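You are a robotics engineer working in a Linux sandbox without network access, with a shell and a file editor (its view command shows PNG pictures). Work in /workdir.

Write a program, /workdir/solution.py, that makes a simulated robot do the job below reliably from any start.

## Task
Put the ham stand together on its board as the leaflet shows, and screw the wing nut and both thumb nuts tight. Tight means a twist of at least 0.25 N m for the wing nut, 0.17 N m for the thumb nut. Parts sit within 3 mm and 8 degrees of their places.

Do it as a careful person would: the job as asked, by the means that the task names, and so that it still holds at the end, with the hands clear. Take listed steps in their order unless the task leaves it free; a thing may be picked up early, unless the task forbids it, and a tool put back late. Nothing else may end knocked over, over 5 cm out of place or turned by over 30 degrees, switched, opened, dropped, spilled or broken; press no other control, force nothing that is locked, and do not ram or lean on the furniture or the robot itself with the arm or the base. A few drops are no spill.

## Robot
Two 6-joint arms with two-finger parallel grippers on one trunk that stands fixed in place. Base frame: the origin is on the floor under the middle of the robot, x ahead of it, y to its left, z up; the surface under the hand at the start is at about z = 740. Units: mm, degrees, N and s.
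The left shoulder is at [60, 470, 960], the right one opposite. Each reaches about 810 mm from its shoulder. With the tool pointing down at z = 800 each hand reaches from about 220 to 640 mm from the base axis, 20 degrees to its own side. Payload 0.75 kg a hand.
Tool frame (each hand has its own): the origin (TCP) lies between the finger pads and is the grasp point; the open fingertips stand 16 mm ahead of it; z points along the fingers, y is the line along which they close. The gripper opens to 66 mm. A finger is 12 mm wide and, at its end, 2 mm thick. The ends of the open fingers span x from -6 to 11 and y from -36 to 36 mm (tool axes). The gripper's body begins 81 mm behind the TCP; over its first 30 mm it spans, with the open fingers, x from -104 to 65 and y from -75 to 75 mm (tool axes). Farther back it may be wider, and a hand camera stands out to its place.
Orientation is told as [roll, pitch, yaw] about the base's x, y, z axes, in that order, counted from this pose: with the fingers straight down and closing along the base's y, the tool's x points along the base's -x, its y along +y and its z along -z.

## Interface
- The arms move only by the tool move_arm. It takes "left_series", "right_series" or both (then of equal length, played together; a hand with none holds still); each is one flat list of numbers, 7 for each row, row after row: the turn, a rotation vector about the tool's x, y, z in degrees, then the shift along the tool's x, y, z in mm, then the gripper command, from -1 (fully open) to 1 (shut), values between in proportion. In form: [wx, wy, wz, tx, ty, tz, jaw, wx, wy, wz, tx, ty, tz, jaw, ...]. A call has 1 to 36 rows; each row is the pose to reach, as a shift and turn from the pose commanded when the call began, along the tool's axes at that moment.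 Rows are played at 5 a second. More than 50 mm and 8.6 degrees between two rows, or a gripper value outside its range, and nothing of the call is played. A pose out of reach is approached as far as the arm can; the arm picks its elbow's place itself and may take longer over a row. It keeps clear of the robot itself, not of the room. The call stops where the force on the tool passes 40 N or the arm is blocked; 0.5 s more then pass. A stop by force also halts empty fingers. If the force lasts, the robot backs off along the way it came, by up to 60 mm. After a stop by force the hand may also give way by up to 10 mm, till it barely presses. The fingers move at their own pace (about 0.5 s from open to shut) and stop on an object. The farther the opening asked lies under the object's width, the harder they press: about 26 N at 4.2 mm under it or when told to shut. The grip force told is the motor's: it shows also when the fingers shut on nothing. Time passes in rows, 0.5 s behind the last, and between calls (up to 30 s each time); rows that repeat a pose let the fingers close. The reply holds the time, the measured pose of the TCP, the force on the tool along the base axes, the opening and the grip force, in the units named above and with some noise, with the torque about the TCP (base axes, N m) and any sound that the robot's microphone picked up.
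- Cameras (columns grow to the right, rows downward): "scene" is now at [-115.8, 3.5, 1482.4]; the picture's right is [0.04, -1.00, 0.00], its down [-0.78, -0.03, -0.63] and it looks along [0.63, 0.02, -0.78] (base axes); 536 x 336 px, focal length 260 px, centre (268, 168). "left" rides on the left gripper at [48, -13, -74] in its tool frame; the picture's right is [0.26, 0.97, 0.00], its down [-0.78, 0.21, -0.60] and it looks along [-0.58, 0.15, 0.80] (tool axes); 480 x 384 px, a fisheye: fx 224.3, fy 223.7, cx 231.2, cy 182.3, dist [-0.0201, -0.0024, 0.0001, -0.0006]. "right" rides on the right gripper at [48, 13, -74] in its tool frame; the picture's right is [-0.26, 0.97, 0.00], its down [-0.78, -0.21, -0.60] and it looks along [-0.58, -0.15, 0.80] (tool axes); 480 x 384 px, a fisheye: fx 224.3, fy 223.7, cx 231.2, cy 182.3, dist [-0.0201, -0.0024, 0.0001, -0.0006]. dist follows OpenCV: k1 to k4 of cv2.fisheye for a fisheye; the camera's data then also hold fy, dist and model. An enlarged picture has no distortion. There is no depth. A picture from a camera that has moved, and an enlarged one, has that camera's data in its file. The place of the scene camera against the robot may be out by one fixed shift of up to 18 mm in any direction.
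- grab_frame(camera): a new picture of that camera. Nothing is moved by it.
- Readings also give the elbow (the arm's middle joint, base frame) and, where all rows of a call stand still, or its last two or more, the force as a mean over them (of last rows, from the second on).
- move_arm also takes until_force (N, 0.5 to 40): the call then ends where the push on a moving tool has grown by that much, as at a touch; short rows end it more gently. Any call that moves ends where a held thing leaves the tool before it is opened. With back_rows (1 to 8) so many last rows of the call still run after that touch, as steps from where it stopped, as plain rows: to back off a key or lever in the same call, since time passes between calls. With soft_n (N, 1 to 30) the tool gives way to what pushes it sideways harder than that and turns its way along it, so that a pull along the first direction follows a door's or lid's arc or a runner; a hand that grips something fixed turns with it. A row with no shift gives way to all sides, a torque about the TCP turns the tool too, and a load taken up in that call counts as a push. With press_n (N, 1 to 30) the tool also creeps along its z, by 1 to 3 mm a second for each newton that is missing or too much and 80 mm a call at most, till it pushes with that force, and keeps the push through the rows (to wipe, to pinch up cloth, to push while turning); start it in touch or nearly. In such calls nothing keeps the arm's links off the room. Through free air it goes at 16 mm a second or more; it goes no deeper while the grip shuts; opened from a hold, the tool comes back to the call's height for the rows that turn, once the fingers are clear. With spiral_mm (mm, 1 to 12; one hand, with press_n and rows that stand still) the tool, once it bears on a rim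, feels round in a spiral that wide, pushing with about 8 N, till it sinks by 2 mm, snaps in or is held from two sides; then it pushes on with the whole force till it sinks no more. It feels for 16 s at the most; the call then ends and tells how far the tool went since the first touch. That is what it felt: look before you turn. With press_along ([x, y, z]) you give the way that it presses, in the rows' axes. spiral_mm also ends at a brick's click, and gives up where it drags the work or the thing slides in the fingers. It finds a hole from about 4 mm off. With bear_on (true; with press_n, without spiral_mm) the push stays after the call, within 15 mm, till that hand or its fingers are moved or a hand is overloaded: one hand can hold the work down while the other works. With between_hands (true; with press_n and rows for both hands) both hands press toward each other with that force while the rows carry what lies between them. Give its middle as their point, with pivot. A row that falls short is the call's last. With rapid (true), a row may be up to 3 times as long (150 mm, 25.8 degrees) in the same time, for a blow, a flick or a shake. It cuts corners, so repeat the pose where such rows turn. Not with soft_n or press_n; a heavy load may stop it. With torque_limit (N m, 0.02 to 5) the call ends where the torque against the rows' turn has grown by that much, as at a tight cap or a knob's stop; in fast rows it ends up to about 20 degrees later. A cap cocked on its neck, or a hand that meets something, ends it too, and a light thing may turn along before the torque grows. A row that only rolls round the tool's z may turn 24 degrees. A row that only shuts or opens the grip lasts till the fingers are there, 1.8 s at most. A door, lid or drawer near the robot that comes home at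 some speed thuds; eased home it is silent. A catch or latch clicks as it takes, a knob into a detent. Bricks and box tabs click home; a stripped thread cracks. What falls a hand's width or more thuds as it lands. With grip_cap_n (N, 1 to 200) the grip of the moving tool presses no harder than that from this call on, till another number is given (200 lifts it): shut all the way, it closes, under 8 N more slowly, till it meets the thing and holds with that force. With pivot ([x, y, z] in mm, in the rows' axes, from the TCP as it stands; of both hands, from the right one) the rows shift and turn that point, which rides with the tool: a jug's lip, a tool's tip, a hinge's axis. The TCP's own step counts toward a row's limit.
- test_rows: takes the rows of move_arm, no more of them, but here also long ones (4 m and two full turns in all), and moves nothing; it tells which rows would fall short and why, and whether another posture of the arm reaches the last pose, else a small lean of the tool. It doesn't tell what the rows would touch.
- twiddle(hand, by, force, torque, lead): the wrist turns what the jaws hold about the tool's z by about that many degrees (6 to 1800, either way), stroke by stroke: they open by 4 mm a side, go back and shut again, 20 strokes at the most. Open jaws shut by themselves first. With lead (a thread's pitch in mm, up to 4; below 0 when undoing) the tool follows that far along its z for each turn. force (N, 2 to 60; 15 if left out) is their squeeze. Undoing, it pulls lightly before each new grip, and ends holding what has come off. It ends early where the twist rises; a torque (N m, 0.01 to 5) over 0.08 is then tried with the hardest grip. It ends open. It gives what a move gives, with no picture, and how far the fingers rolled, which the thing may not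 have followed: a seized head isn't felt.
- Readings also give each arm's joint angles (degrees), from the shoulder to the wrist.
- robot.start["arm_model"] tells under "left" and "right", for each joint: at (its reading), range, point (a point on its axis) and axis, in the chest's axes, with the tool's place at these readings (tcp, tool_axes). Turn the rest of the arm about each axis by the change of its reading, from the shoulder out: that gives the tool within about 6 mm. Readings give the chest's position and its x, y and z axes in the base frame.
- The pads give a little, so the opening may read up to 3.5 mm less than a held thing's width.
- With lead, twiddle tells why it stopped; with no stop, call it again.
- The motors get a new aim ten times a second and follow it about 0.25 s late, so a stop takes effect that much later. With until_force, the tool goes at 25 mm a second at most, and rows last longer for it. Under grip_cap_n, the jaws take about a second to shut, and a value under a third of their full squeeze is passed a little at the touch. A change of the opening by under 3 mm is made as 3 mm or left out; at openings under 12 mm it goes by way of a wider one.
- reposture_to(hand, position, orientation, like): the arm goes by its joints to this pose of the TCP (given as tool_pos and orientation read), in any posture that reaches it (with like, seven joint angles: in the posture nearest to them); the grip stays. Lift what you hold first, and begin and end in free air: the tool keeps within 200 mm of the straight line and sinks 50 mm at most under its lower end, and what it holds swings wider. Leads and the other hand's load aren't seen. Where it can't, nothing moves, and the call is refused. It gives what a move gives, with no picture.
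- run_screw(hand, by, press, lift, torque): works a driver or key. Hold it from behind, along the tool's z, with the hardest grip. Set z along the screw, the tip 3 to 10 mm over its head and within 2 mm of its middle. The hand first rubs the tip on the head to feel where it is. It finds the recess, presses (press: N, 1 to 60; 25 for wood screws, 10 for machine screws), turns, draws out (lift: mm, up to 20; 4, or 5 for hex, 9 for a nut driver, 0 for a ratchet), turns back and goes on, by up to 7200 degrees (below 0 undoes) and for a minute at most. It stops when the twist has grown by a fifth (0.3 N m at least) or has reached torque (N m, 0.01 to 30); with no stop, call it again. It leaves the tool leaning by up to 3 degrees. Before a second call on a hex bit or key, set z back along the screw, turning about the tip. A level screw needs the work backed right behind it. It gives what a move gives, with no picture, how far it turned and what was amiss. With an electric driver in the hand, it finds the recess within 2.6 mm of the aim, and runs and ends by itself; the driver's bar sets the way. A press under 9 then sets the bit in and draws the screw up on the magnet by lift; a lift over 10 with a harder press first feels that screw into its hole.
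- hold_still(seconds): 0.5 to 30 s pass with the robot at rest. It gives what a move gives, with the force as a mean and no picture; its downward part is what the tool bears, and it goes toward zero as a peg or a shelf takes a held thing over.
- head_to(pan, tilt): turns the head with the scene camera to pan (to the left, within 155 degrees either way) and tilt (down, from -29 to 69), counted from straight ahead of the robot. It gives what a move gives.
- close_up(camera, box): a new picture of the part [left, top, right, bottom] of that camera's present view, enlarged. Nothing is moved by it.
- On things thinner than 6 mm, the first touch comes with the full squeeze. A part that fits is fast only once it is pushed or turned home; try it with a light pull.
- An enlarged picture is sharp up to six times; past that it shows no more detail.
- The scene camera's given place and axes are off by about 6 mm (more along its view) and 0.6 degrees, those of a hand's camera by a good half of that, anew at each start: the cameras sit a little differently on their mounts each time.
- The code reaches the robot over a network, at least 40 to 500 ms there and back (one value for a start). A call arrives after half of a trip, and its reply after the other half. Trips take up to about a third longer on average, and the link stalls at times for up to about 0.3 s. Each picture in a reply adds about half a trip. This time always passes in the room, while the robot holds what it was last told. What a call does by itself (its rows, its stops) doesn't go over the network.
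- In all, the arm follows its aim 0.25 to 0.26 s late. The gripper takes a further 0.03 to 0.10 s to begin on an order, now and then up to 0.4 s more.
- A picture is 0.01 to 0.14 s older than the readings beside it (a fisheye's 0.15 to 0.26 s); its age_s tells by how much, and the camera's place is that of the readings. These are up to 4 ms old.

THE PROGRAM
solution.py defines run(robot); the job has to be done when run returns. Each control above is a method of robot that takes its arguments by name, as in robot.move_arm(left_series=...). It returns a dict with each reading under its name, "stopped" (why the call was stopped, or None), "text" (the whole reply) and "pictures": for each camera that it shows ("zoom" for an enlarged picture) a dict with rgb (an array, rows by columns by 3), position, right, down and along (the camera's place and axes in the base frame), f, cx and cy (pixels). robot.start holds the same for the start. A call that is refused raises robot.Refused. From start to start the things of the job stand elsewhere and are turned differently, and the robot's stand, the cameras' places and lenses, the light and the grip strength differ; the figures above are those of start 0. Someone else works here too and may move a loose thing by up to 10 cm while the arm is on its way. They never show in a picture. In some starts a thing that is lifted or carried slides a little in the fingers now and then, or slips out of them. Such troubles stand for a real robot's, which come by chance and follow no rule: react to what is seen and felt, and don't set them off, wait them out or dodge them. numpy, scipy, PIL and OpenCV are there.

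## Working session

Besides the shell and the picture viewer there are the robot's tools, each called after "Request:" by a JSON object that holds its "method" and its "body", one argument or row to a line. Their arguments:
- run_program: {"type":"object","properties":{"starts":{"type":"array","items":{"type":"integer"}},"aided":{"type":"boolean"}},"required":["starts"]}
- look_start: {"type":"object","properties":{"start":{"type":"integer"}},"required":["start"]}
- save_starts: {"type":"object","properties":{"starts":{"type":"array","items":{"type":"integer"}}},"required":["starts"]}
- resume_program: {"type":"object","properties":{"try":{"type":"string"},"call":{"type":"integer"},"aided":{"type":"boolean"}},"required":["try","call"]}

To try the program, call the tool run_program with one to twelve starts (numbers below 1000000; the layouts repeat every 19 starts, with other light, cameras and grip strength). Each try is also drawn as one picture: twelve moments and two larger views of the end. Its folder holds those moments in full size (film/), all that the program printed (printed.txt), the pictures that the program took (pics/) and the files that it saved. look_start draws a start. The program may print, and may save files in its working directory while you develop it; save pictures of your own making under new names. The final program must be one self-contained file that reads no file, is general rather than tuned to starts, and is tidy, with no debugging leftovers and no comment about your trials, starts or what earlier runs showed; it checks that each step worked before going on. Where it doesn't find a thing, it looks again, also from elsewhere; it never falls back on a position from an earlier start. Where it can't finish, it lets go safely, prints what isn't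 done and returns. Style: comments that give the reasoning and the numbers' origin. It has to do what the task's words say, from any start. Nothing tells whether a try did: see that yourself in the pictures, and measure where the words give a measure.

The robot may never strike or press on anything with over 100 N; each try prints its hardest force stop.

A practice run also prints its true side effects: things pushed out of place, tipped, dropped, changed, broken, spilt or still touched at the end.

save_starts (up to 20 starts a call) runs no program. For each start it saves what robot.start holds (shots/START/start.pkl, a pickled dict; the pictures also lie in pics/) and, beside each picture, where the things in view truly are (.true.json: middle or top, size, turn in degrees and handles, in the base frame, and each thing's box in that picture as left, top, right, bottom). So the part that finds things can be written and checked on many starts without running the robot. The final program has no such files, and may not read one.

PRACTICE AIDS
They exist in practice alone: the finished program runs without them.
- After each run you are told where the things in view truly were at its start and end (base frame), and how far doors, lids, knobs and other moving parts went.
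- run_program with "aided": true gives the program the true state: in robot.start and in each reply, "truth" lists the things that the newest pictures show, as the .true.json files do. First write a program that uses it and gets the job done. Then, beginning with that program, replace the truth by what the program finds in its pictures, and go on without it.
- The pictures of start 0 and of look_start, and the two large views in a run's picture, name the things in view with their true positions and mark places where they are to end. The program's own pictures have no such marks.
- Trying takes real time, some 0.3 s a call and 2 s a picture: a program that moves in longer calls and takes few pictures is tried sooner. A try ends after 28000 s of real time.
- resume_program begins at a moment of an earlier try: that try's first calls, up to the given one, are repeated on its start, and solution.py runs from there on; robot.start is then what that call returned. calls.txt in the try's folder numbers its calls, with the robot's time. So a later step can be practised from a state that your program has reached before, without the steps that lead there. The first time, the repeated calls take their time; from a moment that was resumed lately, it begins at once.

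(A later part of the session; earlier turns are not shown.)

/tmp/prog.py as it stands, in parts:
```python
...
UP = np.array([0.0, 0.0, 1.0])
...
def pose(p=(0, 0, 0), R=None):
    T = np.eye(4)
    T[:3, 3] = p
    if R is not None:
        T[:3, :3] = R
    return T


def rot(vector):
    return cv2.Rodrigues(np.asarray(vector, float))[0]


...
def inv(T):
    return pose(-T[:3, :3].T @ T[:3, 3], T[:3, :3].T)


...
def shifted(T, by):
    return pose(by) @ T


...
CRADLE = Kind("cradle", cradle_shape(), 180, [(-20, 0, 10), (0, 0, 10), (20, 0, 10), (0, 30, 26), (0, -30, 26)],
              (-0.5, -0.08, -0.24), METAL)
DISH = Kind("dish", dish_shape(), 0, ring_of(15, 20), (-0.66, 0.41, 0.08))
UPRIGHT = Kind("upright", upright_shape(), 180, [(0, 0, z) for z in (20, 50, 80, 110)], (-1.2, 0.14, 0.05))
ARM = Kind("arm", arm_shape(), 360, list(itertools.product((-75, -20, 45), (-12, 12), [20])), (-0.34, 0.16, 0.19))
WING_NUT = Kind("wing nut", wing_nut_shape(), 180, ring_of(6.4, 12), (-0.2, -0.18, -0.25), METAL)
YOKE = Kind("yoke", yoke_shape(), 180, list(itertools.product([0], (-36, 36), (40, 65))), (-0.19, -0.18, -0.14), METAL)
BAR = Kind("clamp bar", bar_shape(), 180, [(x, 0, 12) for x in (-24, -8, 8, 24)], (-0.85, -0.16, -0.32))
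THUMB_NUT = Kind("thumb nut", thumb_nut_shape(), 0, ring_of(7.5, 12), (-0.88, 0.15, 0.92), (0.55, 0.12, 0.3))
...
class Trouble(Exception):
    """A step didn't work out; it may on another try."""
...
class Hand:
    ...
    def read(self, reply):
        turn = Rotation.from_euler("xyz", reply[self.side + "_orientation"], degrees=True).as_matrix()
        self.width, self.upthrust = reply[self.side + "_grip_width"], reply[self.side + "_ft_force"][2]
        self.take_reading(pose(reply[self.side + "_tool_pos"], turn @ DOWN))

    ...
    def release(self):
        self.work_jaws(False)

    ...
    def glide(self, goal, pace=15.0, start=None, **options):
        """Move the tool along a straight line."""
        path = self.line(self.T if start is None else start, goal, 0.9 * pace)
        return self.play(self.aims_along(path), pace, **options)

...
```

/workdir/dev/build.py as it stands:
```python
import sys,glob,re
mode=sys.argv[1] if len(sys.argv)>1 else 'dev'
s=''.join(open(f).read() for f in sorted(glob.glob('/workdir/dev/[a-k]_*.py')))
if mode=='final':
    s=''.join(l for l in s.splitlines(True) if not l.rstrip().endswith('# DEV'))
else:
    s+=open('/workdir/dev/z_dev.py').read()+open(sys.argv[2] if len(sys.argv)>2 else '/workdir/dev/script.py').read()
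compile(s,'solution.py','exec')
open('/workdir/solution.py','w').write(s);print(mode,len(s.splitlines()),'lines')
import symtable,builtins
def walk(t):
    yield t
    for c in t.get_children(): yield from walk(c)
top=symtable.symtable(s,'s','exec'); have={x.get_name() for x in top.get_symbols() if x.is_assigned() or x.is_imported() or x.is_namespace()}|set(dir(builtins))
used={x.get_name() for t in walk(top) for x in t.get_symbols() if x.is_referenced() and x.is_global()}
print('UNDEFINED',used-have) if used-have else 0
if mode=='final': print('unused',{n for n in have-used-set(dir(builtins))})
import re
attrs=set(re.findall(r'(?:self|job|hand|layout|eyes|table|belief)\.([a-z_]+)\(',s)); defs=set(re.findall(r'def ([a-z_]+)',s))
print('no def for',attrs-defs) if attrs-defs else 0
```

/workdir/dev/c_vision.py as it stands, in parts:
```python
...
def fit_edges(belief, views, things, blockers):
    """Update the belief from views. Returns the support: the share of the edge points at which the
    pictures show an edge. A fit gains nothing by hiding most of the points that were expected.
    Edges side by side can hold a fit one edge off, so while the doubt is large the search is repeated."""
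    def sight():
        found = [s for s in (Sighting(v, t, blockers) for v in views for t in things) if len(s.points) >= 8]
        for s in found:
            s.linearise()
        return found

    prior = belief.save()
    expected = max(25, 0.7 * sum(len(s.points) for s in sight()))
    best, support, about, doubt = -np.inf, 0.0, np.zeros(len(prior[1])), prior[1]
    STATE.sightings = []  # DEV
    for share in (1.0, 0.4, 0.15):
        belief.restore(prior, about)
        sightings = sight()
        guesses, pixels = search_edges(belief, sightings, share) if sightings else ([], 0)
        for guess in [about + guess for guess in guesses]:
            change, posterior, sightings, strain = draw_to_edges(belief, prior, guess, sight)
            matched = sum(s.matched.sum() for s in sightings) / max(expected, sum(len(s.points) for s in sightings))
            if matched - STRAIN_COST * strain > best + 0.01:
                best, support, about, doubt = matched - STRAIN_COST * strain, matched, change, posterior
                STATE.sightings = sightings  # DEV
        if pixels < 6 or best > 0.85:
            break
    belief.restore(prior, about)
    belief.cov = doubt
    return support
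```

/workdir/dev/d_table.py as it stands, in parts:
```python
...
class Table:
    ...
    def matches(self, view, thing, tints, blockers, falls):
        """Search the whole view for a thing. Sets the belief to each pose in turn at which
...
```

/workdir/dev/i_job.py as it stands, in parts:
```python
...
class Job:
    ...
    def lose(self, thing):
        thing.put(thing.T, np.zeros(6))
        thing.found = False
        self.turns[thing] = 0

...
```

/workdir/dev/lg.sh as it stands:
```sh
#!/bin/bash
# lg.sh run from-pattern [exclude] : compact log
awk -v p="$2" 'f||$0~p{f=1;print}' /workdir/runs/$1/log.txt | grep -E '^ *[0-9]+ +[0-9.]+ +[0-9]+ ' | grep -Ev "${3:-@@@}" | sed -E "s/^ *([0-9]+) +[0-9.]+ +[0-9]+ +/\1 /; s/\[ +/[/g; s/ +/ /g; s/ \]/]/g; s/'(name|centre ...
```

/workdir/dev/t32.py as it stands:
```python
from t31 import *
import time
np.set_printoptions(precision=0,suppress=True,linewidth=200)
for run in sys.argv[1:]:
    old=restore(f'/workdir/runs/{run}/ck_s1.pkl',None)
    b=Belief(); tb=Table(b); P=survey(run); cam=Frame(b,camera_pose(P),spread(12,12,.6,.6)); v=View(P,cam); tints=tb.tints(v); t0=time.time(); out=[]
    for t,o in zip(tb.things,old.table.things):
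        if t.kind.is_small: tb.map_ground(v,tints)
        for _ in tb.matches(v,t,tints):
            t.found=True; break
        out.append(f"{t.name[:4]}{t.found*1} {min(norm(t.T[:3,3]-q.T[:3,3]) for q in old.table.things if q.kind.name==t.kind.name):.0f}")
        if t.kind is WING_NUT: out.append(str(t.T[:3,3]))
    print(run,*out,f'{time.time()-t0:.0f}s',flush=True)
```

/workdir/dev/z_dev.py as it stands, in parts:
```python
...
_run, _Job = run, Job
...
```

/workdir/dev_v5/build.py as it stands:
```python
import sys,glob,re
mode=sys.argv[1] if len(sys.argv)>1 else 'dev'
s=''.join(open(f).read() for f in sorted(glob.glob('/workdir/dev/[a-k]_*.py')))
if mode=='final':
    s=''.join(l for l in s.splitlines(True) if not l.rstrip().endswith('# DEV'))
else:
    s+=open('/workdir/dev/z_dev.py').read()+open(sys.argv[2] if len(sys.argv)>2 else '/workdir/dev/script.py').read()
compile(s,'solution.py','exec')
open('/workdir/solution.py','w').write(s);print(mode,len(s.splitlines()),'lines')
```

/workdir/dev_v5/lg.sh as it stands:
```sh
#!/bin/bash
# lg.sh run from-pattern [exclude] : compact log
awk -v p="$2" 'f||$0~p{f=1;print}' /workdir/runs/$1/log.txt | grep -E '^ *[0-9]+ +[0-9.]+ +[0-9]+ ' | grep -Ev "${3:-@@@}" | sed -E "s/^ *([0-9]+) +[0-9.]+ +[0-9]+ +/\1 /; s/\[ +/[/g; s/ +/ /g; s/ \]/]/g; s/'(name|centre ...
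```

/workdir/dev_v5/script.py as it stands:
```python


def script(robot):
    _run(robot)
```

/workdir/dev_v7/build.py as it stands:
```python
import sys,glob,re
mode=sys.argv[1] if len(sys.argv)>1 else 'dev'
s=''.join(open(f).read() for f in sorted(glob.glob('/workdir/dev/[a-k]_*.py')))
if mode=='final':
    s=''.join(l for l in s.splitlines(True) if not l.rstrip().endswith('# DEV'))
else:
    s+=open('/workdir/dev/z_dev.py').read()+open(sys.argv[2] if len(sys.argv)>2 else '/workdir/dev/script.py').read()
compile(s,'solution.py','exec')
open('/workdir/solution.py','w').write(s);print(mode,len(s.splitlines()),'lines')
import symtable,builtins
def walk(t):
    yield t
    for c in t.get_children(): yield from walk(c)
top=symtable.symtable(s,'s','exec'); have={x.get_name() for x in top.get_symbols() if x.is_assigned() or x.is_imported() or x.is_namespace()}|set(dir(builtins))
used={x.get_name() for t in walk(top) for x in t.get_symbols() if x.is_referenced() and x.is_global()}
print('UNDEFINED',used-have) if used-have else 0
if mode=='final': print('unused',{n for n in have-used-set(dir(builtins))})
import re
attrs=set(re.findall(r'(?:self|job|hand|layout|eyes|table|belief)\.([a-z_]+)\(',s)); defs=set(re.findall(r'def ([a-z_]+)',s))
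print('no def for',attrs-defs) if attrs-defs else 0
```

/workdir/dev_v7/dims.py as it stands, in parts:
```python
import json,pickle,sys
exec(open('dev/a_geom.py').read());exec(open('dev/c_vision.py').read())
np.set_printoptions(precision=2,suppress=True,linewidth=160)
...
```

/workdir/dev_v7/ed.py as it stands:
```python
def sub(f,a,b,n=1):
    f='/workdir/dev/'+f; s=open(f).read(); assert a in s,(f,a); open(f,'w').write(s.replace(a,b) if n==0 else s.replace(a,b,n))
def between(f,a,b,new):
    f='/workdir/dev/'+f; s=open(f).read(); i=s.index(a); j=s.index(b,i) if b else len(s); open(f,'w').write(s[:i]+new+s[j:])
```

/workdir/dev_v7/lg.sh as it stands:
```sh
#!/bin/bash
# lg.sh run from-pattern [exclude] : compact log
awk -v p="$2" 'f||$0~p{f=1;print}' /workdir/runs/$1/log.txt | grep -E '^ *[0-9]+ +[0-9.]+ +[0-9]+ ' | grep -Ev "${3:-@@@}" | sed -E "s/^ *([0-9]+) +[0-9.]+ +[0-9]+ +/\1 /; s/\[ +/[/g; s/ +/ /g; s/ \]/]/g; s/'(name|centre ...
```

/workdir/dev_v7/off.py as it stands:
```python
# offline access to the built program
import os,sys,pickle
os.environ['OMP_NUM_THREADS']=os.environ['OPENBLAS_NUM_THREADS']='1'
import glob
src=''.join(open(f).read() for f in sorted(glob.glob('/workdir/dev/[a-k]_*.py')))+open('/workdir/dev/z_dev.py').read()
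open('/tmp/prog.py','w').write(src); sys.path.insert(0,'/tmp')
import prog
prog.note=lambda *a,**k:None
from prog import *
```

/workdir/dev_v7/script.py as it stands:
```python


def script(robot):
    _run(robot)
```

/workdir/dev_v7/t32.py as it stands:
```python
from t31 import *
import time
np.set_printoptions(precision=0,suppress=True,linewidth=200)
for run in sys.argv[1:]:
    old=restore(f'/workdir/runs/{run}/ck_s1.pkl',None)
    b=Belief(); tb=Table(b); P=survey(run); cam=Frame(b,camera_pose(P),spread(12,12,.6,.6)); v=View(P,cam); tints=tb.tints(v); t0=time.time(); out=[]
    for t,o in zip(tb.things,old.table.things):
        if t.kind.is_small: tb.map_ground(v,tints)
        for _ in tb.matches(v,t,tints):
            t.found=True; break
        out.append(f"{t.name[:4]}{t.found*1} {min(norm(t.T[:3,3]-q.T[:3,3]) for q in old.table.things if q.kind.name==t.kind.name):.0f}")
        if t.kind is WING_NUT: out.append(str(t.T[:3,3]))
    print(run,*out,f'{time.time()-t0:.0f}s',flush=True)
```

```bash
cd /workdir/dev; python3 - <<'EOF'
from ed import *
sub('c_vision.py','expected = max(25,','expected = max(18,')
s=open('t32.py').read().replace('tb.matches(v,t,tints)','tb.matches(v,t,tints,[],[])'); open('t32.py','w').write(s)
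sub('off.py','prog.note=lambda *a,**k:None','prog.note=lambda *a,**k:None')
EOF
cat > s_drop.py <<'EOF'


LIMIT = 6


def script(robot):
    seed = int(abs(robot.start["left_tool_pos"][1]) * 10)
    rng = np.random.default_rng(seed)
    fetch, count = Job.fetch, collections.Counter()
    victims = [KINDS[k] for k in rng.choice(len(KINDS), 2, replace=False)] + [YOKE] * (seed % 2)

    def dropping(job, thing, tr):
        fetch(job, thing, tr)
        if thing.kind in victims and not count[thing.kind]:
            count[thing.kind] += 1
            hand = tr.hand
            T = shifted(thing.T, np.r_[rng.normal(0, 9, 2), rng.uniform(0, 20)]) @ pose(R=rot(np.radians((*rng.normal(0, 4, 2), 0))))
            hand.glide(T @ inv(thing.value), 8.0)
            hand.release()
            hand.glide(hand.T @ pose(UP * -30), 8.0)
            hand.held = None
            job.lose(thing)
            raise Trouble("INJECTED DROP " + thing.name)

    Job.fetch = dropping
    _run(robot)


KINDS = CRADLE, DISH, UPRIGHT, ARM, WING_NUT, BAR, THUMB_NUT
EOF
(python3 t32.py 037_start110 037_start111 037_start112 037_start113 037_start114 037_start115 > /tmp/a.txt 2>&1 &) ; sleep 2; python3 t32.py 037_start116 037_start117 037_start118 037_start119 037_start120 037_start121; sleep 5; cat /tmp/a.txt
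```

```text
037_start116 boar1 1 tray1 4 tray1 2 upri1 8 arm1 7 dish1 8 crad1 9 yoke1 9 clam1 8 wing1 9 [578. 352. 744.] thum1 8 thum1 9 20s
037_start117 boar1 7 tray1 6 tray1 5 upri1 3 arm1 4 dish1 3 crad1 6 yoke1 5 clam1 4 wing1 4 [434. 357. 746.] thum1 5 thum1 4 20s
037_start118 boar1 10 tray1 11 tray1 8 upri1 7 arm1 10 dish1 10 crad1 11 yoke1 10 clam1 12 wing1 12 [433. 447. 746.] thum1 12 thum1 12 18s
037_start119 boar1 4 tray1 3 tray1 4 upri1 5 arm1 5 dish1 6 crad1 11 yoke1 11 clam1 11 wing1 8 [377. 365. 746.] thum1 14 thum1 13 16s
037_start120 boar1 13 tray1 13 tray1 14 upri1 10 arm1 10 dish1 10 crad1 6 yoke1 6 clam1 3 wing1 6 [383. 473. 746.] thum1 4 thum1 4 16s
037_start121 boar1 12 tray1 10 tray1 16 upri1 15 arm1 17 dish1 14 crad1 13 yoke1 13 clam1 12 wing1 17 [535. 317. 746.] thum1 14 thum1 13 21s
037_start110 boar1 6 tray1 5 tray1 5 upri1 5 arm1 5 dish1 6 crad1 7 yoke1 7 clam1 7 wing1 7 [492. 414. 746.] thum1 7 thum1 7 20s
037_start111 boar1 7 tray1 6 tray1 16 upri1 14 arm1 14 dish1 14 crad1 18 yoke1 16 clam1 16 wing1 14 [599. 389. 740.] thum1 17 thum1 17 19s
037_start112 boar1 20 tray1 20 tray1 19 upri1 19 arm1 18 dish1 19 crad1 19 yoke1 20 clam1 14 wing1 13 [428. 286. 746.] thum1 17 thum1 17 17s
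037_start113 boar1 3 tray1 5 tray1 3 upri1 4 arm1 6 dish1 5 crad1 17 yoke1 16 clam1 16 wing1 9 [467. 410. 746.] thum1 18 thum1 18 15s
037_start114 boar1 6 tray1 5 tray1 10 upri1 6 arm1 4 dish1 4 crad1 3 yoke1 10 clam1 8 wing1 11 [487. 392. 746.] thum1 9 thum1 8 18s
037_start115 boar1 6 tray1 2 tray1 9 upri1 10 arm1 9 dish1 8 crad1 12 yoke1 12 clam1 13 wing1 10 [418. 470. 746.] thum1 14 thum1 11 17s
```

```bash
cd /workdir/dev; python3 build.py dev s_drop.py; rm -rf ../dev_v8; cp -r ../dev ../dev_v8
```

```text
dev 2743 lines
```

Request:
{"method": "run_program", "body": {
  "starts": [122,123,124,125,126,127,128,129,130,131,132,133],
  "aided": true
}}

```text
start 122: the program ran to its end; ended at 1214 s after 724 calls; force stops 0; side effects: none; picture: runs/038_start122/film.png
truly, at the start (base frame, mm): ham stand board middle [458.0, 40.0, 844.0], turned -90.0 degrees; hip cradle middle [453.0, -380.0, 765.0], turned -90.0 degrees; drip dish middle [446.0, 327.0, 756.0], turned -102.0 degrees; dark upright middle [493.0, 419.0, 822.0], turned 85.0 degrees; stand arm middle [381.0, 440.0, 756.0], turned 71.0 degrees; hoof yoke middle [443.0, -255.0, 800.0], turned -90.0 degrees; clamp bar middle [309.0, -192.0, 746.0], turned -128.0 degrees; wing nut middle [524.0, 307.0, 750.0], turned 169.0 degrees; thumb nut middle [302.0, -338.0, 746.0], turned 19.0 degrees; thumb nut middle [325.0, -463.0, 746.0], turned 171.0 degrees; yoke tray middle [418.0, -330.0, 753.0], turned -90.0 degrees; upright tray middle [418.0, 410.0, 746.0], turned -102.0 degrees; ham stand leaflet middle [734.0, -40.0, 873.0], turned -101.0 degrees
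truly, at the end (base frame, mm): ham stand board middle [357.0, 36.0, 844.0], turned -82.0 degrees; hip cradle middle [378.0, -114.0, 789.0], turned -82.0 degrees; drip dish middle [357.0, 45.0, 780.0], turned 87.0 degrees; dark upright middle [334.0, 198.0, 846.0], turned -82.0 degrees; stand arm middle [336.0, 184.0, 920.0], turned -82.0 degrees; hoof yoke middle [443.0, -255.0, 800.0], turned -90.0 degrees; clamp bar middle [264.0, -194.0, 746.0], turned -90.0 degrees; wing nut middle [547.0, 272.0, 748.0], turned -129.0 degrees; thumb nut middle [302.0, -338.0, 746.0], turned 19.0 degrees; thumb nut middle [325.0, -463.0, 746.0], turned 171.0 degrees; upright tray middle [418.0, 410.0, 746.0], turned -102.0 degrees; bundle of envelopes middle [260.0, 900.0, 807.0], turned 80.0 degrees
truly, parts that move: right hall console drawer slides from 0 (shut) to 125 (open) mm: 0 at the start, 0 to 0 on the way, 0 at the end
Trouble: the clamp bar is out of sight
Trouble: INJECTED DROP cradle
Trouble: stopped in row 1 (left hand): the held thing left the tool; the commanded pose is now the measured one
Trouble: INJECTED DROP wing nut
Trouble: the wing nut is nowhere to be seen
Trouble: the wing nut is nowhere to be seen
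Trouble: the wing nut is nowhere to be seen
Trouble: the wing nut is nowhere to be seen
Trouble: the wing nut is nowhere to be seen
Not done: the wing nut isn't on the stand; the yoke isn't on the stand; the clamp bar isn't on the stand; the thumb nut isn't on the stand; the thumb nut isn't on the stand
end 724 calls 1211.10 s 2206 real

start 123: the program ran to its end; ended at 1965 s after 1080 calls; force stops 0; side effects: none; picture: runs/038_start123/film.png
truly, at the start (base frame, mm): ham stand board middle [515.0, -20.0, 844.0], turned -93.0 degrees; hip cradle middle [502.0, -431.0, 765.0], turned -89.0 degrees; drip dish middle [513.0, 285.0, 756.0], turned -90.0 degrees; dark upright middle [518.0, 430.0, 822.0], turned -90.0 degrees; stand arm middle [418.0, 370.0, 756.0], turned -90.0 degrees; hoof yoke middle [490.0, -306.0, 800.0], turned -89.0 degrees; clamp bar middle [398.0, -332.0, 752.0], turned -89.0 degrees; wing nut middle [518.0, 355.0, 756.0], turned -90.0 degrees; thumb nut middle [320.0, -351.0, 746.0], turned 177.0 degrees; thumb nut middle [406.0, -472.0, 752.0], turned -89.0 degrees; upright tray middle [468.0, 360.0, 746.0], turned -90.0 degrees; yoke tray middle [466.0, -381.0, 753.0], turned -89.0 degrees
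truly, at the end (base frame, mm): ham stand board middle [347.0, 9.0, 844.0], turned -89.0 degrees; hip cradle middle [350.0, -141.0, 789.0], turned 91.0 degrees; drip dish middle [347.0, 18.0, 780.0], turned -148.0 degrees; dark upright middle [343.0, 173.0, 846.0], turned 91.0 degrees; stand arm middle [344.0, 159.0, 920.0], turned -88.0 degrees; hoof yoke middle [345.0, 88.0, 964.0], turned 89.0 degrees; clamp bar middle [345.0, 89.0, 998.0], turned 180.0 degrees; wing nut middle [343.0, 174.0, 940.0], turned -133.0 degrees; thumb nut middle [309.0, 89.0, 1010.0], turned -51.0 degrees; thumb nut middle [381.0, 88.0, 1010.0], turned 104.0 degrees; bundle of envelopes middle [310.0, 850.0, 807.0], turned 80.0 degrees; coin middle [100.0, 848.0, 809.0], turned 80.0 degrees
truly, parts that move: right hall console drawer slides from 0 (shut) to 125 (open) mm: 0 at the start, 0 to 0 on the way, 0 at the end
Trouble: INJECTED DROP upright
Trouble: INJECTED DROP thumb nut
Trouble: the yoke is out of sight
Trouble: INJECTED DROP yoke
The ham stand is put together and its nuts are tight.
end 1080 calls 1961.20 s 3515 real

start 124: the program ran to its end; ended at 2082 s after 1055 calls; force stops 0; side effects: none; picture: runs/038_start124/film.png
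truly, at the start (base frame, mm): ham stand board middle [455.0, -22.0, 844.0], turned -91.0 degrees; hip cradle middle [453.0, -430.0, 765.0], turned -90.0 degrees; drip dish middle [463.0, 285.0, 756.0], turned -90.0 degrees; dark upright middle [468.0, 430.0, 822.0], turned -90.0 degrees; stand arm middle [368.0, 370.0, 756.0], turned -90.0 degrees; hoof yoke middle [443.0, -305.0, 800.0], turned -90.0 degrees; clamp bar middle [274.0, -290.0, 746.0], turned 52.0 degrees; wing nut middle [426.0, 364.0, 756.0], turned -46.0 degrees; thumb nut middle [374.0, -448.0, 752.0], turned -108.0 degrees; yoke tray middle [418.0, -380.0, 753.0], turned -90.0 degrees; upright tray middle [418.0, 360.0, 746.0], turned -90.0 degrees; ham stand leaflet middle [702.0, -17.0, 873.0], turned -96.0 degrees
truly, at the end (base frame, mm): ham stand board middle [314.0, 15.0, 844.0], turned -89.0 degrees; hip cradle middle [316.0, -135.0, 789.0], turned 90.0 degrees; drip dish middle [313.0, 25.0, 780.0], turned -89.0 degrees; dark upright middle [311.0, 180.0, 846.0], turned 91.0 degrees; stand arm middle [311.0, 166.0, 920.0], turned -89.0 degrees; hoof yoke middle [312.0, 95.0, 964.0], turned -91.0 degrees; clamp bar middle [311.0, 95.0, 998.0], turned 0.0 degrees; wing nut middle [311.0, 180.0, 940.0], turned 48.0 degrees; thumb nut middle [276.0, 96.0, 1010.0], turned 127.0 degrees; thumb nut middle [348.0, 95.0, 1010.0], turned 180.0 degrees; bundle of envelopes middle [260.0, 850.0, 807.0], turned 80.0 degrees; yoke tray middle [416.0, -380.0, 753.0], turned -89.0 degrees; upright tray middle [418.0, 360.0, 746.0], turned -90.0 degrees
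truly, parts that move: right hall console drawer slides from 0 (shut) to 125 (open) mm: 0 at the start, 0 to 0 on the way, 0 at the end
Trouble: INJECTED DROP dish
Trouble: INJECTED DROP clamp bar
Trouble: no hand can take the clamp bar to its place
Trouble: no hand can take the clamp bar to its place
Trouble: the clamp bar is out of sight
Trouble: the clamp bar is out of sight
The ham stand is put together and its nuts are tight.
end 1055 calls 2076.50 s 3619 real

start 125: the program ran to its end; ended at 1815 s after 993 calls; force stops 0; side effects: none; picture: runs/038_start125/film.png
truly, at the start (base frame, mm): ham stand board middle [459.0, -3.0, 844.0], turned -93.0 degrees; hip cradle middle [471.0, -415.0, 765.0], turned -127.0 degrees; drip dish middle [463.0, 285.0, 756.0], turned -90.0 degrees; dark upright middle [468.0, 430.0, 822.0], turned -90.0 degrees; stand arm middle [368.0, 370.0, 756.0], turned -90.0 degrees; hoof yoke middle [443.0, -305.0, 800.0], turned -90.0 degrees; clamp bar middle [362.0, -353.0, 752.0], turned -72.0 degrees; wing nut middle [410.0, 424.0, 756.0], turned 92.0 degrees; thumb nut middle [274.0, -258.0, 746.0], turned -158.0 degrees; thumb nut middle [356.0, -470.0, 752.0], turned -90.0 degrees; upright tray middle [418.0, 360.0, 746.0], turned -90.0 degrees; ham stand leaflet middle [714.0, -15.0, 873.0], turned -90.0 degrees
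truly, at the end (base frame, mm): ham stand board middle [318.0, 10.0, 844.0], turned -88.0 degrees; hip cradle middle [322.0, -139.0, 789.0], turned 92.0 degrees; drip dish middle [320.0, 20.0, 780.0], turned -118.0 degrees; dark upright middle [313.0, 175.0, 846.0], turned 92.0 degrees; stand arm middle [314.0, 160.0, 920.0], turned -88.0 degrees; hoof yoke middle [316.0, 90.0, 964.0], turned 91.0 degrees; clamp bar middle [315.0, 91.0, 998.0], turned -179.0 degrees; wing nut middle [313.0, 175.0, 940.0], turned 47.0 degrees; thumb nut middle [280.0, 90.0, 1010.0], turned -130.0 degrees; thumb nut middle [352.0, 90.0, 1010.0], turned -81.0 degrees; bundle of envelopes middle [260.0, 850.0, 807.0], turned 80.0 degrees; yoke tray middle [417.0, -380.0, 753.0], turned -90.0 degrees; upright tray middle [418.0, 360.0, 746.0], turned -90.0 degrees
truly, parts that move: right hall console drawer slides from 0 (shut) to 125 (open) mm: 0 at the start, 0 to 0 on the way, 0 at the end
Trouble: INJECTED DROP dish
Trouble: INJECTED DROP arm
Trouble: INJECTED DROP yoke
The ham stand is put together and its nuts are tight.
end 993 calls 1811.00 s 3256 real

start 126: the program ran to its end; ended at 2235 s after 1002 calls; force stops 0; side effects: none; picture: runs/038_start126/film.png
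truly, at the start (base frame, mm): ham stand board middle [416.0, 83.0, 844.0], turned -90.0 degrees; hip cradle middle [409.0, -306.0, 765.0], turned -139.0 degrees; drip dish middle [413.0, 385.0, 756.0], turned -90.0 degrees; dark upright middle [425.0, 519.0, 822.0], turned 3.0 degrees; stand arm middle [318.0, 470.0, 756.0], turned -90.0 degrees; hoof yoke middle [411.0, -214.0, 800.0], turned -95.0 degrees; clamp bar middle [239.0, -242.0, 746.0], turned -90.0 degrees; wing nut middle [482.0, 417.0, 752.0], turned -26.0 degrees; thumb nut middle [311.0, -246.0, 752.0], turned 169.0 degrees; thumb nut middle [310.0, -371.0, 752.0], turned -95.0 degrees; upright tray middle [368.0, 460.0, 746.0], turned -90.0 degrees; yoke tray middle [379.0, -287.0, 753.0], turned -95.0 degrees; ham stand leaflet middle [650.0, 87.0, 873.0], turned -97.0 degrees
truly, at the end (base frame, mm): ham stand board middle [307.0, 76.0, 844.0], turned -89.0 degrees; hip cradle middle [309.0, -73.0, 789.0], turned -89.0 degrees; drip dish middle [308.0, 85.0, 780.0], turned -149.0 degrees; dark upright middle [304.0, 241.0, 846.0], turned -89.0 degrees; stand arm middle [305.0, 225.0, 920.0], turned -89.0 degrees; hoof yoke middle [306.0, 155.0, 964.0], turned 89.0 degrees; clamp bar middle [306.0, 155.0, 998.0], turned 179.0 degrees; wing nut middle [304.0, 241.0, 940.0], turned 54.0 degrees; thumb nut middle [342.0, 155.0, 1010.0], turned 91.0 degrees; thumb nut middle [270.0, 156.0, 1010.0], turned 165.0 degrees; upright tray middle [367.0, 460.0, 746.0], turned -90.0 degrees
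Trouble: INJECTED DROP arm
Trouble: INJECTED DROP clamp bar
Trouble: the thumb nut is out of sight
Trouble: INJECTED DROP yoke
The ham stand is put together and its nuts are tight.
end 1002 calls 2227.90 s 3781 real

start 127: the program ran to its end; ended at 1883 s after 949 calls; force stops 0; side effects: none; picture: runs/038_start127/film.png
truly, at the start (base frame, mm): ham stand board middle [463.0, -48.0, 844.0], turned -90.0 degrees; hip cradle middle [466.0, -448.0, 765.0], turned 13.0 degrees; drip dish middle [463.0, 235.0, 756.0], turned -90.0 degrees; dark upright middle [468.0, 380.0, 822.0], turned -90.0 degrees; stand arm middle [375.0, 300.0, 756.0], turned 89.0 degrees; hoof yoke middle [449.0, -357.0, 800.0], turned -91.0 degrees; clamp bar middle [364.0, -427.0, 752.0], turned -63.0 degrees; wing nut middle [446.0, 291.0, 756.0], turned -165.0 degrees; thumb nut middle [275.0, -298.0, 746.0], turned 142.0 degrees; thumb nut middle [359.0, -520.0, 752.0], turned -91.0 degrees; upright tray middle [418.0, 310.0, 746.0], turned -90.0 degrees; yoke tray middle [423.0, -431.0, 753.0], turned -91.0 degrees
truly, at the end (base frame, mm): ham stand board middle [288.0, -35.0, 844.0], turned -90.0 degrees; hip cradle middle [288.0, -184.0, 789.0], turned -90.0 degrees; drip dish middle [288.0, -25.0, 780.0], turned 31.0 degrees; dark upright middle [288.0, 130.0, 846.0], turned 90.0 degrees; stand arm middle [288.0, 115.0, 920.0], turned -89.0 degrees; hoof yoke middle [289.0, 45.0, 964.0], turned 88.0 degrees; clamp bar middle [288.0, 46.0, 998.0], turned -3.0 degrees; wing nut middle [288.0, 130.0, 940.0], turned -141.0 degrees; thumb nut middle [253.0, 46.0, 1010.0], turned -179.0 degrees; thumb nut middle [325.0, 44.0, 1010.0], turned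 126.0 degrees; bundle of envelopes middle [260.0, 800.0, 807.0], turned 80.0 degrees; yoke tray middle [422.0, -432.0, 753.0], turned -91.0 degrees; snake plant middle [490.0, 830.0, 1050.0], turned 0.0 degrees
truly, parts that move: right hall console drawer slides from 0 (shut) to 125 (open) mm: 0 at the start, 0 to 0 on the way, 0 at the end
Trouble: INJECTED DROP dish
Trouble: INJECTED DROP arm
The ham stand is put together and its nuts are tight.
end 949 calls 1878.60 s 3477 real

start 128: the program ran to its end; ended at 1777 s after 1018 calls; force stops 1, the hardest at 40 N; side effects: none; picture: runs/038_start128/film.png
truly, at the start (base frame, mm): ham stand board middle [433.0, -58.0, 844.0], turned 78.0 degrees; hip cradle middle [556.0, -454.0, 759.0], turned -80.0 degrees; drip dish middle [463.0, 235.0, 756.0], turned -90.0 degrees; dark upright middle [447.0, 394.0, 822.0], turned -146.0 degrees; stand arm middle [368.0, 320.0, 756.0], turned -90.0 degrees; hoof yoke middle [427.0, -351.0, 800.0], turned -91.0 degrees; clamp bar middle [334.0, -375.0, 752.0], turned -91.0 degrees; wing nut middle [468.0, 305.0, 756.0], turned -90.0 degrees; thumb nut middle [391.0, -485.0, 752.0], turned 35.0 degrees; thumb nut middle [339.0, -515.0, 752.0], turned -91.0 degrees; yoke tray middle [402.0, -426.0, 753.0], turned -91.0 degrees; upright tray middle [418.0, 310.0, 746.0], turned -90.0 degrees; ham stand leaflet middle [738.0, -60.0, 873.0], turned -90.0 degrees
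truly, at the end (base frame, mm): ham stand board middle [430.0, -48.0, 844.0], turned 52.0 degrees; hip cradle middle [523.0, 71.0, 789.0], turned 52.0 degrees; drip dish middle [426.0, -56.0, 780.0], turned 52.0 degrees; dark upright middle [330.0, -178.0, 846.0], turned -128.0 degrees; stand arm middle [339.0, -166.0, 920.0], turned 52.0 degrees; hoof yoke middle [383.0, -111.0, 964.0], turned -129.0 degrees; clamp bar middle [383.0, -111.0, 998.0], turned -39.0 degrees; wing nut middle [329.0, -178.0, 940.0], turned -37.0 degrees; thumb nut middle [411.0, -134.0, 1010.0], turned -163.0 degrees; thumb nut middle [355.0, -88.0, 1010.0], turned 3.0 degrees; bundle of envelopes middle [260.0, 800.0, 807.0], turned 80.0 degrees; yoke tray middle [400.0, -426.0, 753.0], turned -90.0 degrees; snake plant middle [490.0, 830.0, 1050.0], turned 0.0 degrees; trinket dish middle [50.0, 820.0, 812.0], turned 0.0 degrees; right hall console drawer middle [346.0, 770.0, 712.0], slid to 0.0 (shut 0.0, open 125.0)
truly, parts that move: right hall console drawer slides from 0 (shut) to 125 (open) mm: 0 at the start, 0 to 0 on the way, 0 at the end
Trouble: INJECTED DROP dish
Trouble: the dish is out of sight
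Trouble: INJECTED DROP yoke
Trouble: INJECTED DROP thumb nut
The ham stand is put together and its nuts are tight.
end 1018 calls 1773.50 s 3188 real

start 129: the program ran to its end; ended at 2097 s after 1048 calls; force stops 0; side effects: none; picture: runs/038_start129/film.png
truly, at the start (base frame, mm): ham stand board middle [504.0, 35.0, 844.0], turned -95.0 degrees; hip cradle middle [515.0, -353.0, 765.0], turned -57.0 degrees; drip dish middle [504.0, 337.0, 756.0], turned -88.0 degrees; dark upright middle [504.0, 482.0, 822.0], turned -88.0 degrees; stand arm middle [406.0, 419.0, 756.0], turned -88.0 degrees; hoof yoke middle [493.0, -255.0, 800.0], turned -90.0 degrees; clamp bar middle [326.0, -335.0, 746.0], turned -77.0 degrees; wing nut middle [493.0, 409.0, 756.0], turned -34.0 degrees; thumb nut middle [388.0, -228.0, 752.0], turned -148.0 degrees; thumb nut middle [459.0, -464.0, 746.0], turned -175.0 degrees; yoke tray middle [468.0, -330.0, 753.0], turned -90.0 degrees; upright tray middle [456.0, 411.0, 746.0], turned -88.0 degrees
truly, at the end (base frame, mm): ham stand board middle [360.0, 49.0, 844.0], turned -85.0 degrees; hip cradle middle [372.0, -100.0, 789.0], turned 95.0 degrees; drip dish middle [361.0, 58.0, 780.0], turned -146.0 degrees; dark upright middle [347.0, 213.0, 846.0], turned 95.0 degrees; stand arm middle [349.0, 198.0, 920.0], turned -85.0 degrees; hoof yoke middle [354.0, 128.0, 964.0], turned -87.0 degrees; clamp bar middle [353.0, 129.0, 998.0], turned 3.0 degrees; wing nut middle [347.0, 213.0, 940.0], turned 56.0 degrees; thumb nut middle [390.0, 130.0, 1010.0], turned -100.0 degrees; thumb nut middle [318.0, 126.0, 1010.0], turned -91.0 degrees; upright tray middle [456.0, 411.0, 746.0],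 turned -88.0 degrees
truly, parts that move: right hall console drawer slides from 0 (shut) to 125 (open) mm: 0 at the start, 0 to 0 on the way, 0 at the end
Trouble: INJECTED DROP cradle
Trouble: INJECTED DROP wing nut
Trouble: INJECTED DROP yoke
The ham stand is put together and its nuts are tight.
end 1048 calls 2091.40 s 3562 real

start 130: the program ran to its end; ended at 2167 s after 1039 calls; force stops 0; side effects: none; picture: runs/038_start130/film.png
truly, at the start (base frame, mm): ham stand board middle [511.0, -8.0, 844.0], turned -87.0 degrees; hip cradle middle [501.0, -427.0, 765.0], turned -89.0 degrees; drip dish middle [500.0, 352.0, 756.0], turned -21.0 degrees; dark upright middle [518.0, 430.0, 822.0], turned -90.0 degrees; stand arm middle [418.0, 370.0, 756.0], turned -90.0 degrees; hoof yoke middle [489.0, -302.0, 800.0], turned -89.0 degrees; clamp bar middle [316.0, -266.0, 746.0], turned -108.0 degrees; wing nut middle [583.0, 388.0, 750.0], turned -84.0 degrees; thumb nut middle [405.0, -469.0, 752.0], turned -89.0 degrees; upright tray middle [468.0, 360.0, 746.0], turned -90.0 degrees; yoke tray middle [466.0, -378.0, 753.0], turned -89.0 degrees
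truly, at the end (base frame, mm): ham stand board middle [348.0, 14.0, 844.0], turned -90.0 degrees; hip cradle middle [347.0, -135.0, 789.0], turned 90.0 degrees; drip dish middle [349.0, 24.0, 780.0], turned -113.0 degrees; dark upright middle [349.0, 178.0, 846.0], turned 90.0 degrees; stand arm middle [350.0, 164.0, 920.0], turned -90.0 degrees; hoof yoke middle [349.0, 93.0, 964.0], turned 88.0 degrees; clamp bar middle [349.0, 94.0, 998.0], turned 179.0 degrees; wing nut middle [349.0, 179.0, 940.0], turned 52.0 degrees; thumb nut middle [313.0, 94.0, 1010.0], turned -141.0 degrees; thumb nut middle [385.0, 92.0, 1010.0], turned -20.0 degrees; bundle of envelopes middle [310.0, 850.0, 807.0], turned 80.0 degrees
truly, parts that move: right hall console drawer slides from 0 (shut) to 125 (open) mm: 0 at the start, 0 to 0 on the way, 0 at the end
Trouble: INJECTED DROP clamp bar
Trouble: INJECTED DROP wing nut
Trouble: INJECTED DROP yoke
The ham stand is put together and its nuts are tight.
end 1039 calls 2160.70 s 3850 real

start 131: the program ran to its end; ended at 1734 s after 940 calls; force stops 0; side effects: none; picture: runs/038_start131/film.png
truly, at the start (base frame, mm): ham stand board middle [472.0, -66.0, 844.0], turned -92.0 degrees; hip cradle middle [422.0, -443.0, 765.0], turned 2.0 degrees; drip dish middle [423.0, 229.0, 756.0], turned -93.0 degrees; dark upright middle [439.0, 357.0, 822.0], turned -173.0 degrees; stand arm middle [332.0, 318.0, 756.0], turned -93.0 degrees; hoof yoke middle [443.0, -355.0, 800.0], turned -90.0 degrees; clamp bar middle [275.0, -381.0, 746.0], turned -84.0 degrees; wing nut middle [431.0, 298.0, 756.0], turned -93.0 degrees; thumb nut middle [549.0, -376.0, 746.0], turned -22.0 degrees;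 thumb nut middle [450.0, -533.0, 752.0], turned -116.0 degrees; yoke tray middle [418.0, -430.0, 753.0], turned -90.0 degrees; upright tray middle [382.0, 306.0, 746.0], turned -93.0 degrees; ham stand leaflet middle [699.0, -60.0, 873.0], turned -88.0 degrees
truly, at the end (base frame, mm): ham stand board middle [297.0, -35.0, 844.0], turned -91.0 degrees; hip cradle middle [295.0, -185.0, 789.0], turned 89.0 degrees; drip dish middle [298.0, -26.0, 780.0], turned 87.0 degrees; dark upright middle [300.0, 129.0, 846.0], turned -91.0 degrees; stand arm middle [301.0, 114.0, 920.0], turned -91.0 degrees; hoof yoke middle [299.0, 44.0, 964.0], turned 87.0 degrees; clamp bar middle [300.0, 45.0, 998.0], turned 177.0 degrees; wing nut middle [300.0, 130.0, 940.0], turned -140.0 degrees; thumb nut middle [264.0, 46.0, 1010.0], turned -14.0 degrees; thumb nut middle [335.0, 42.0, 1010.0], turned -27.0 degrees; bundle of envelopes middle [260.0, 800.0, 807.0], turned 80.0 degrees; yoke tray middle [417.0, -431.0, 753.0], turned -90.0 degrees; snake plant middle [490.0, 830.0, 1050.0], turned 0.0 degrees
truly, parts that move: right hall console drawer slides from 0 (shut) to 125 (open) mm: 0 at the start, 0 to 0 on the way, 0 at the end
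Trouble: INJECTED DROP arm
Trouble: the arm isn't in the hand as it should be
Trouble: stopped in row 1 (left hand): the held thing left the tool; the commanded pose is now the measured one
Trouble: INJECTED DROP wing nut
The ham stand is put together and its nuts are tight.
end 940 calls 1729.50 s 3158 real

start 132: the program ran to its end; ended at 495 s after 326 calls; force stops 0; side effects: none; picture: runs/038_start132/film.png
truly, at the start (base frame, mm): ham stand board middle [413.0, 86.0, 844.0], turned -95.0 degrees; hip cradle middle [399.0, -319.0, 765.0], turned 80.0 degrees; drip dish middle [390.0, 375.0, 756.0], turned -157.0 degrees; dark upright middle [394.0, 537.0, 822.0], turned 86.0 degrees; stand arm middle [318.0, 470.0, 756.0], turned -90.0 degrees; hoof yoke middle [387.0, -226.0, 800.0], turned -95.0 degrees; clamp bar middle [292.0, -242.0, 752.0], turned -95.0 degrees; wing nut middle [454.0, 415.0, 756.0], turned 103.0 degrees; thumb nut middle [270.0, -324.0, 752.0], turned 161.0 degrees; thumb nut middle [285.0, -382.0, 752.0], turned -95.0 degrees; upright tray middle [368.0, 460.0, 746.0], turned -90.0 degrees; yoke tray middle [355.0, -298.0, 753.0], turned -95.0 degrees; ham stand leaflet middle [684.0, 14.0, 873.0], turned -78.0 degrees
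truly, at the end (base frame, mm): ham stand board middle [310.0, 68.0, 844.0], turned -91.0 degrees; hip cradle middle [306.0, -82.0, 789.0], turned 89.0 degrees; drip dish middle [311.0, 80.0, 780.0], turned 118.0 degrees; dark upright middle [419.0, 409.0, 769.0], turned -12.0 degrees; stand arm middle [311.0, 460.0, 756.0], turned -89.0 degrees; hoof yoke middle [387.0, -226.0, 800.0], turned -95.0 degrees; clamp bar middle [292.0, -242.0, 752.0], turned -95.0 degrees; wing nut middle [455.0, 414.0, 756.0], turned 97.0 degrees; thumb nut middle [270.0, -324.0, 752.0], turned 161.0 degrees; thumb nut middle [285.0, -382.0, 752.0], turned -95.0 degrees; upright tray middle [368.0, 458.0, 746.0], turned -90.0 degrees
truly, parts that move: right hall console drawer slides from 0 (shut) to 125 (open) mm: 0 at the start, 0 to 0 on the way, 0 at the end
Trouble: INJECTED DROP upright
Trouble: no hand can take the upright to its place
Trouble: no hand can take the upright to its place
Trouble: no hand can take the upright to its place
Trouble: no hand can take the upright to its place
Trouble: no hand can take the upright to its place
Not done: the upright isn't on the stand; the arm isn't on the stand; the wing nut isn't on the stand; the yoke isn't on the stand; the clamp bar isn't on the stand; the thumb nut isn't on the stand; the thumb nut isn't on the stand
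end 326 calls 493.90 s 808 real

start 133: the program ran to its end; ended at 1722 s after 968 calls; force stops 0; side effects: none; picture: runs/038_start133/film.png
truly, at the start (base frame, mm): ham stand board middle [524.0, -22.0, 844.0], turned -89.0 degrees; hip cradle middle [501.0, -389.0, 765.0], turned -91.0 degrees; drip dish middle [522.0, 312.0, 756.0], turned 92.0 degrees; dark upright middle [481.0, 446.0, 822.0], turned 76.0 degrees; stand arm middle [414.0, 368.0, 756.0], turned -86.0 degrees; hoof yoke middle [493.0, -315.0, 800.0], turned -90.0 degrees; clamp bar middle [318.0, -270.0, 746.0], turned -117.0 degrees; wing nut middle [489.0, 383.0, 756.0], turned 114.0 degrees; thumb nut middle [338.0, -369.0, 746.0], turned 136.0 degrees; thumb nut middle [486.0, -464.0, 752.0], turned -86.0 degrees; yoke tray middle [468.0, -390.0, 753.0], turned -90.0 degrees
truly, at the end (base frame, mm): ham stand board middle [342.0, 6.0, 844.0], turned -88.0 degrees; hip cradle middle [347.0, -143.0, 789.0], turned -88.0 degrees; drip dish middle [342.0, 18.0, 780.0], turned 63.0 degrees; dark upright middle [337.0, 171.0, 846.0], turned -88.0 degrees; stand arm middle [338.0, 157.0, 920.0], turned -88.0 degrees; hoof yoke middle [341.0, 87.0, 964.0], turned -89.0 degrees; clamp bar middle [341.0, 87.0, 998.0], turned -179.0 degrees; wing nut middle [336.0, 171.0, 940.0], turned 48.0 degrees; thumb nut middle [305.0, 86.0, 1010.0], turned 85.0 degrees; thumb nut middle [377.0, 87.0, 1010.0], turned -110.0 degrees; bundle of envelopes middle [310.0, 850.0, 807.0], turned 80.0 degrees; yoke tray middle [465.0, -391.0, 753.0], turned -89.0 degrees
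truly, parts that move: right hall console drawer slides from 0 (shut) to 125 (open) mm: 0 at the start, 0 to 0 on the way, 0 at the end
Trouble: the clamp bar is out of sight
Trouble: INJECTED DROP clamp bar
Trouble: INJECTED DROP dish
The ham stand is put together and its nuts are tight.
end 968 calls 1718.10 s 3231 real
```

```bash
cd /workdir; W=150 dev/lg.sh 038_start128 '^ ' 'in hand|TRUTH|checkpoint' > /tmp/l.txt; n=$(grep -nE 'STOPPED.*force' /tmp/l.txt | head -5); echo "$n"; grep -c STOPPED /tmp/l.txt; grep STOPPED /tmp/l.txt | grep -v torque | cut -c1-200
```

```text
89:73 STOPPED move_arm stopped in row 12 (left hand): the force on the tool passed its limit at 40 N (the readings are from after the stop); the commande
422:408 STOPPED move_arm stopped in row 5 (right hand): the force on the tool changed by as much as was asked; the commanded pose now lies on the row's li
428:413 STOPPED move_arm stopped in row 3 (right hand): the force on the tool changed by as much as was asked; the commanded pose now lies on the row's li
9
73 STOPPED move_arm stopped in row 12 (left hand): the force on the tool passed its limit at 40 N (the readings are from after the stop); the commande
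408 STOPPED move_arm stopped in row 5 (right hand): the force on the tool changed by as much as was asked; the commanded pose now lies on the row's li
413 STOPPED move_arm stopped in row 3 (right hand): the force on the tool changed by as much as was asked; the commanded pose now lies on the row's li
```

```bash
cd /workdir; X='in hand|TRUTH|checkpoint|travel|board:|tray:|arm:|dish:|cradle:|bar:|thumb nut:|yoke:'; W=110 dev/lg.sh 038_start132 'INJECTED' "$X|wing nut:" | head -24; W=110 dev/lg.sh 038_start122 'INJECTED DROP wing' "$X|upright:" | head -24; grep -h "'wing nut'\|wing nut" runs/038_start122/log.txt | grep -i truth | tail -2; ls runs/038_start132/ck_t* runs/038_start122/ck_t*
```

```text
193 TROUBLE INJECTED DROP upright ['dropping']
213 find upright 0.56 40
214 v114 scene 0.83 upright:146:0.83 moved [11.3 7.18]
214 find upright 0.54 40
215 v115 scene 0.61 upright:140:0.61 moved [2.78 3.26]
215 find upright 0.51 40
215 find upright 0.50 40
216 v116 scene 0.59 upright:160:0.59 moved [4.21 2.3]
216 find upright 0.49 40
216 find upright 0.49 40
217 v117 scene 0.83 upright:145:0.83 moved [5.97 3.9]
217 find upright 0.48 40
218 v118 scene 0.82 upright:149:0.82 moved [16.99 10.4]
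218 found upright True [411. 345. 770.]
218 find wing nut 0.52 40
219 find wing nut 0.49 40
220 found wing nut False [459. 412. 746.]
223 find wing nut 0.79 6
224 searched wing nut [459. 410. 746.]
226 v124 left 0.88 upright:147:0.88 moved [3.21 0.41]
226 TROUBLE no hand can take the upright to its place []
241 v128 scene 0.83 upright:146:0.83 moved [0.21 0.1]
245 v132 scene 0.00 moved [0. 0.]
245 v133 scene 0.00 moved [0. 0.]
427 TROUBLE INJECTED DROP wing nut ['dropping']
445 find wing nut 0.58 40
446 v270 scene 0.41 wing nut:62:0.41 moved [1.34 0.34]
446 find wing nut 0.58 40
447 v271 scene 0.33 wing nut:62:0.33 moved [1.21 0.1]
447 find wing nut 0.56 40
448 v272 scene 0.38 wing nut:60:0.38 moved [0.78 0.19]
448 find wing nut 0.54 40
448 find wing nut 0.52 40
449 v273 scene 0.37 wing nut:70:0.37 moved [0.54 1.08]
449 find wing nut 0.51 40
450 v274 scene 0.40 wing nut:71:0.40 moved [0.53 0.41]
450 found wing nut False [527. 303. 813.]
459 find wing nut 0.53 40
460 v277 left 0.31 wing nut:102:0.31 moved [1.35 1.06]
460 find wing nut 0.52 40
461 v278 left 0.33 wing nut:113:0.33 moved [1.48 4.35]
461 find wing nut 0.51 40
462 v279 left 0.27 wing nut:100:0.27 moved [0.46 1.93]
462 find wing nut 0.51 40
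463 v280 left 0.33 wing nut:121:0.33 moved [0.48 4.12]
463 find wing nut 0.49 40
464 v281 left 0.35 wing nut:106:0.35 moved [3.95 2.48]
468 find wing nut 0.54 40
runs/038_start122/ck_t154.pkl
runs/038_start122/ck_t218.pkl
runs/038_start122/ck_t427.pkl
runs/038_start122/ck_t482.pkl
runs/038_start122/ck_t52.pkl
runs/038_start122/ck_t545.pkl
runs/038_start122/ck_t606.pkl
runs/038_start122/ck_t662.pkl
runs/038_start122/ck_t718.pkl
runs/038_start132/ck_t193.pkl
runs/038_start132/ck_t226.pkl
runs/038_start132/ck_t250.pkl
runs/038_start132/ck_t274.pkl
runs/038_start132/ck_t298.pkl
runs/038_start132/ck_t322.pkl
```

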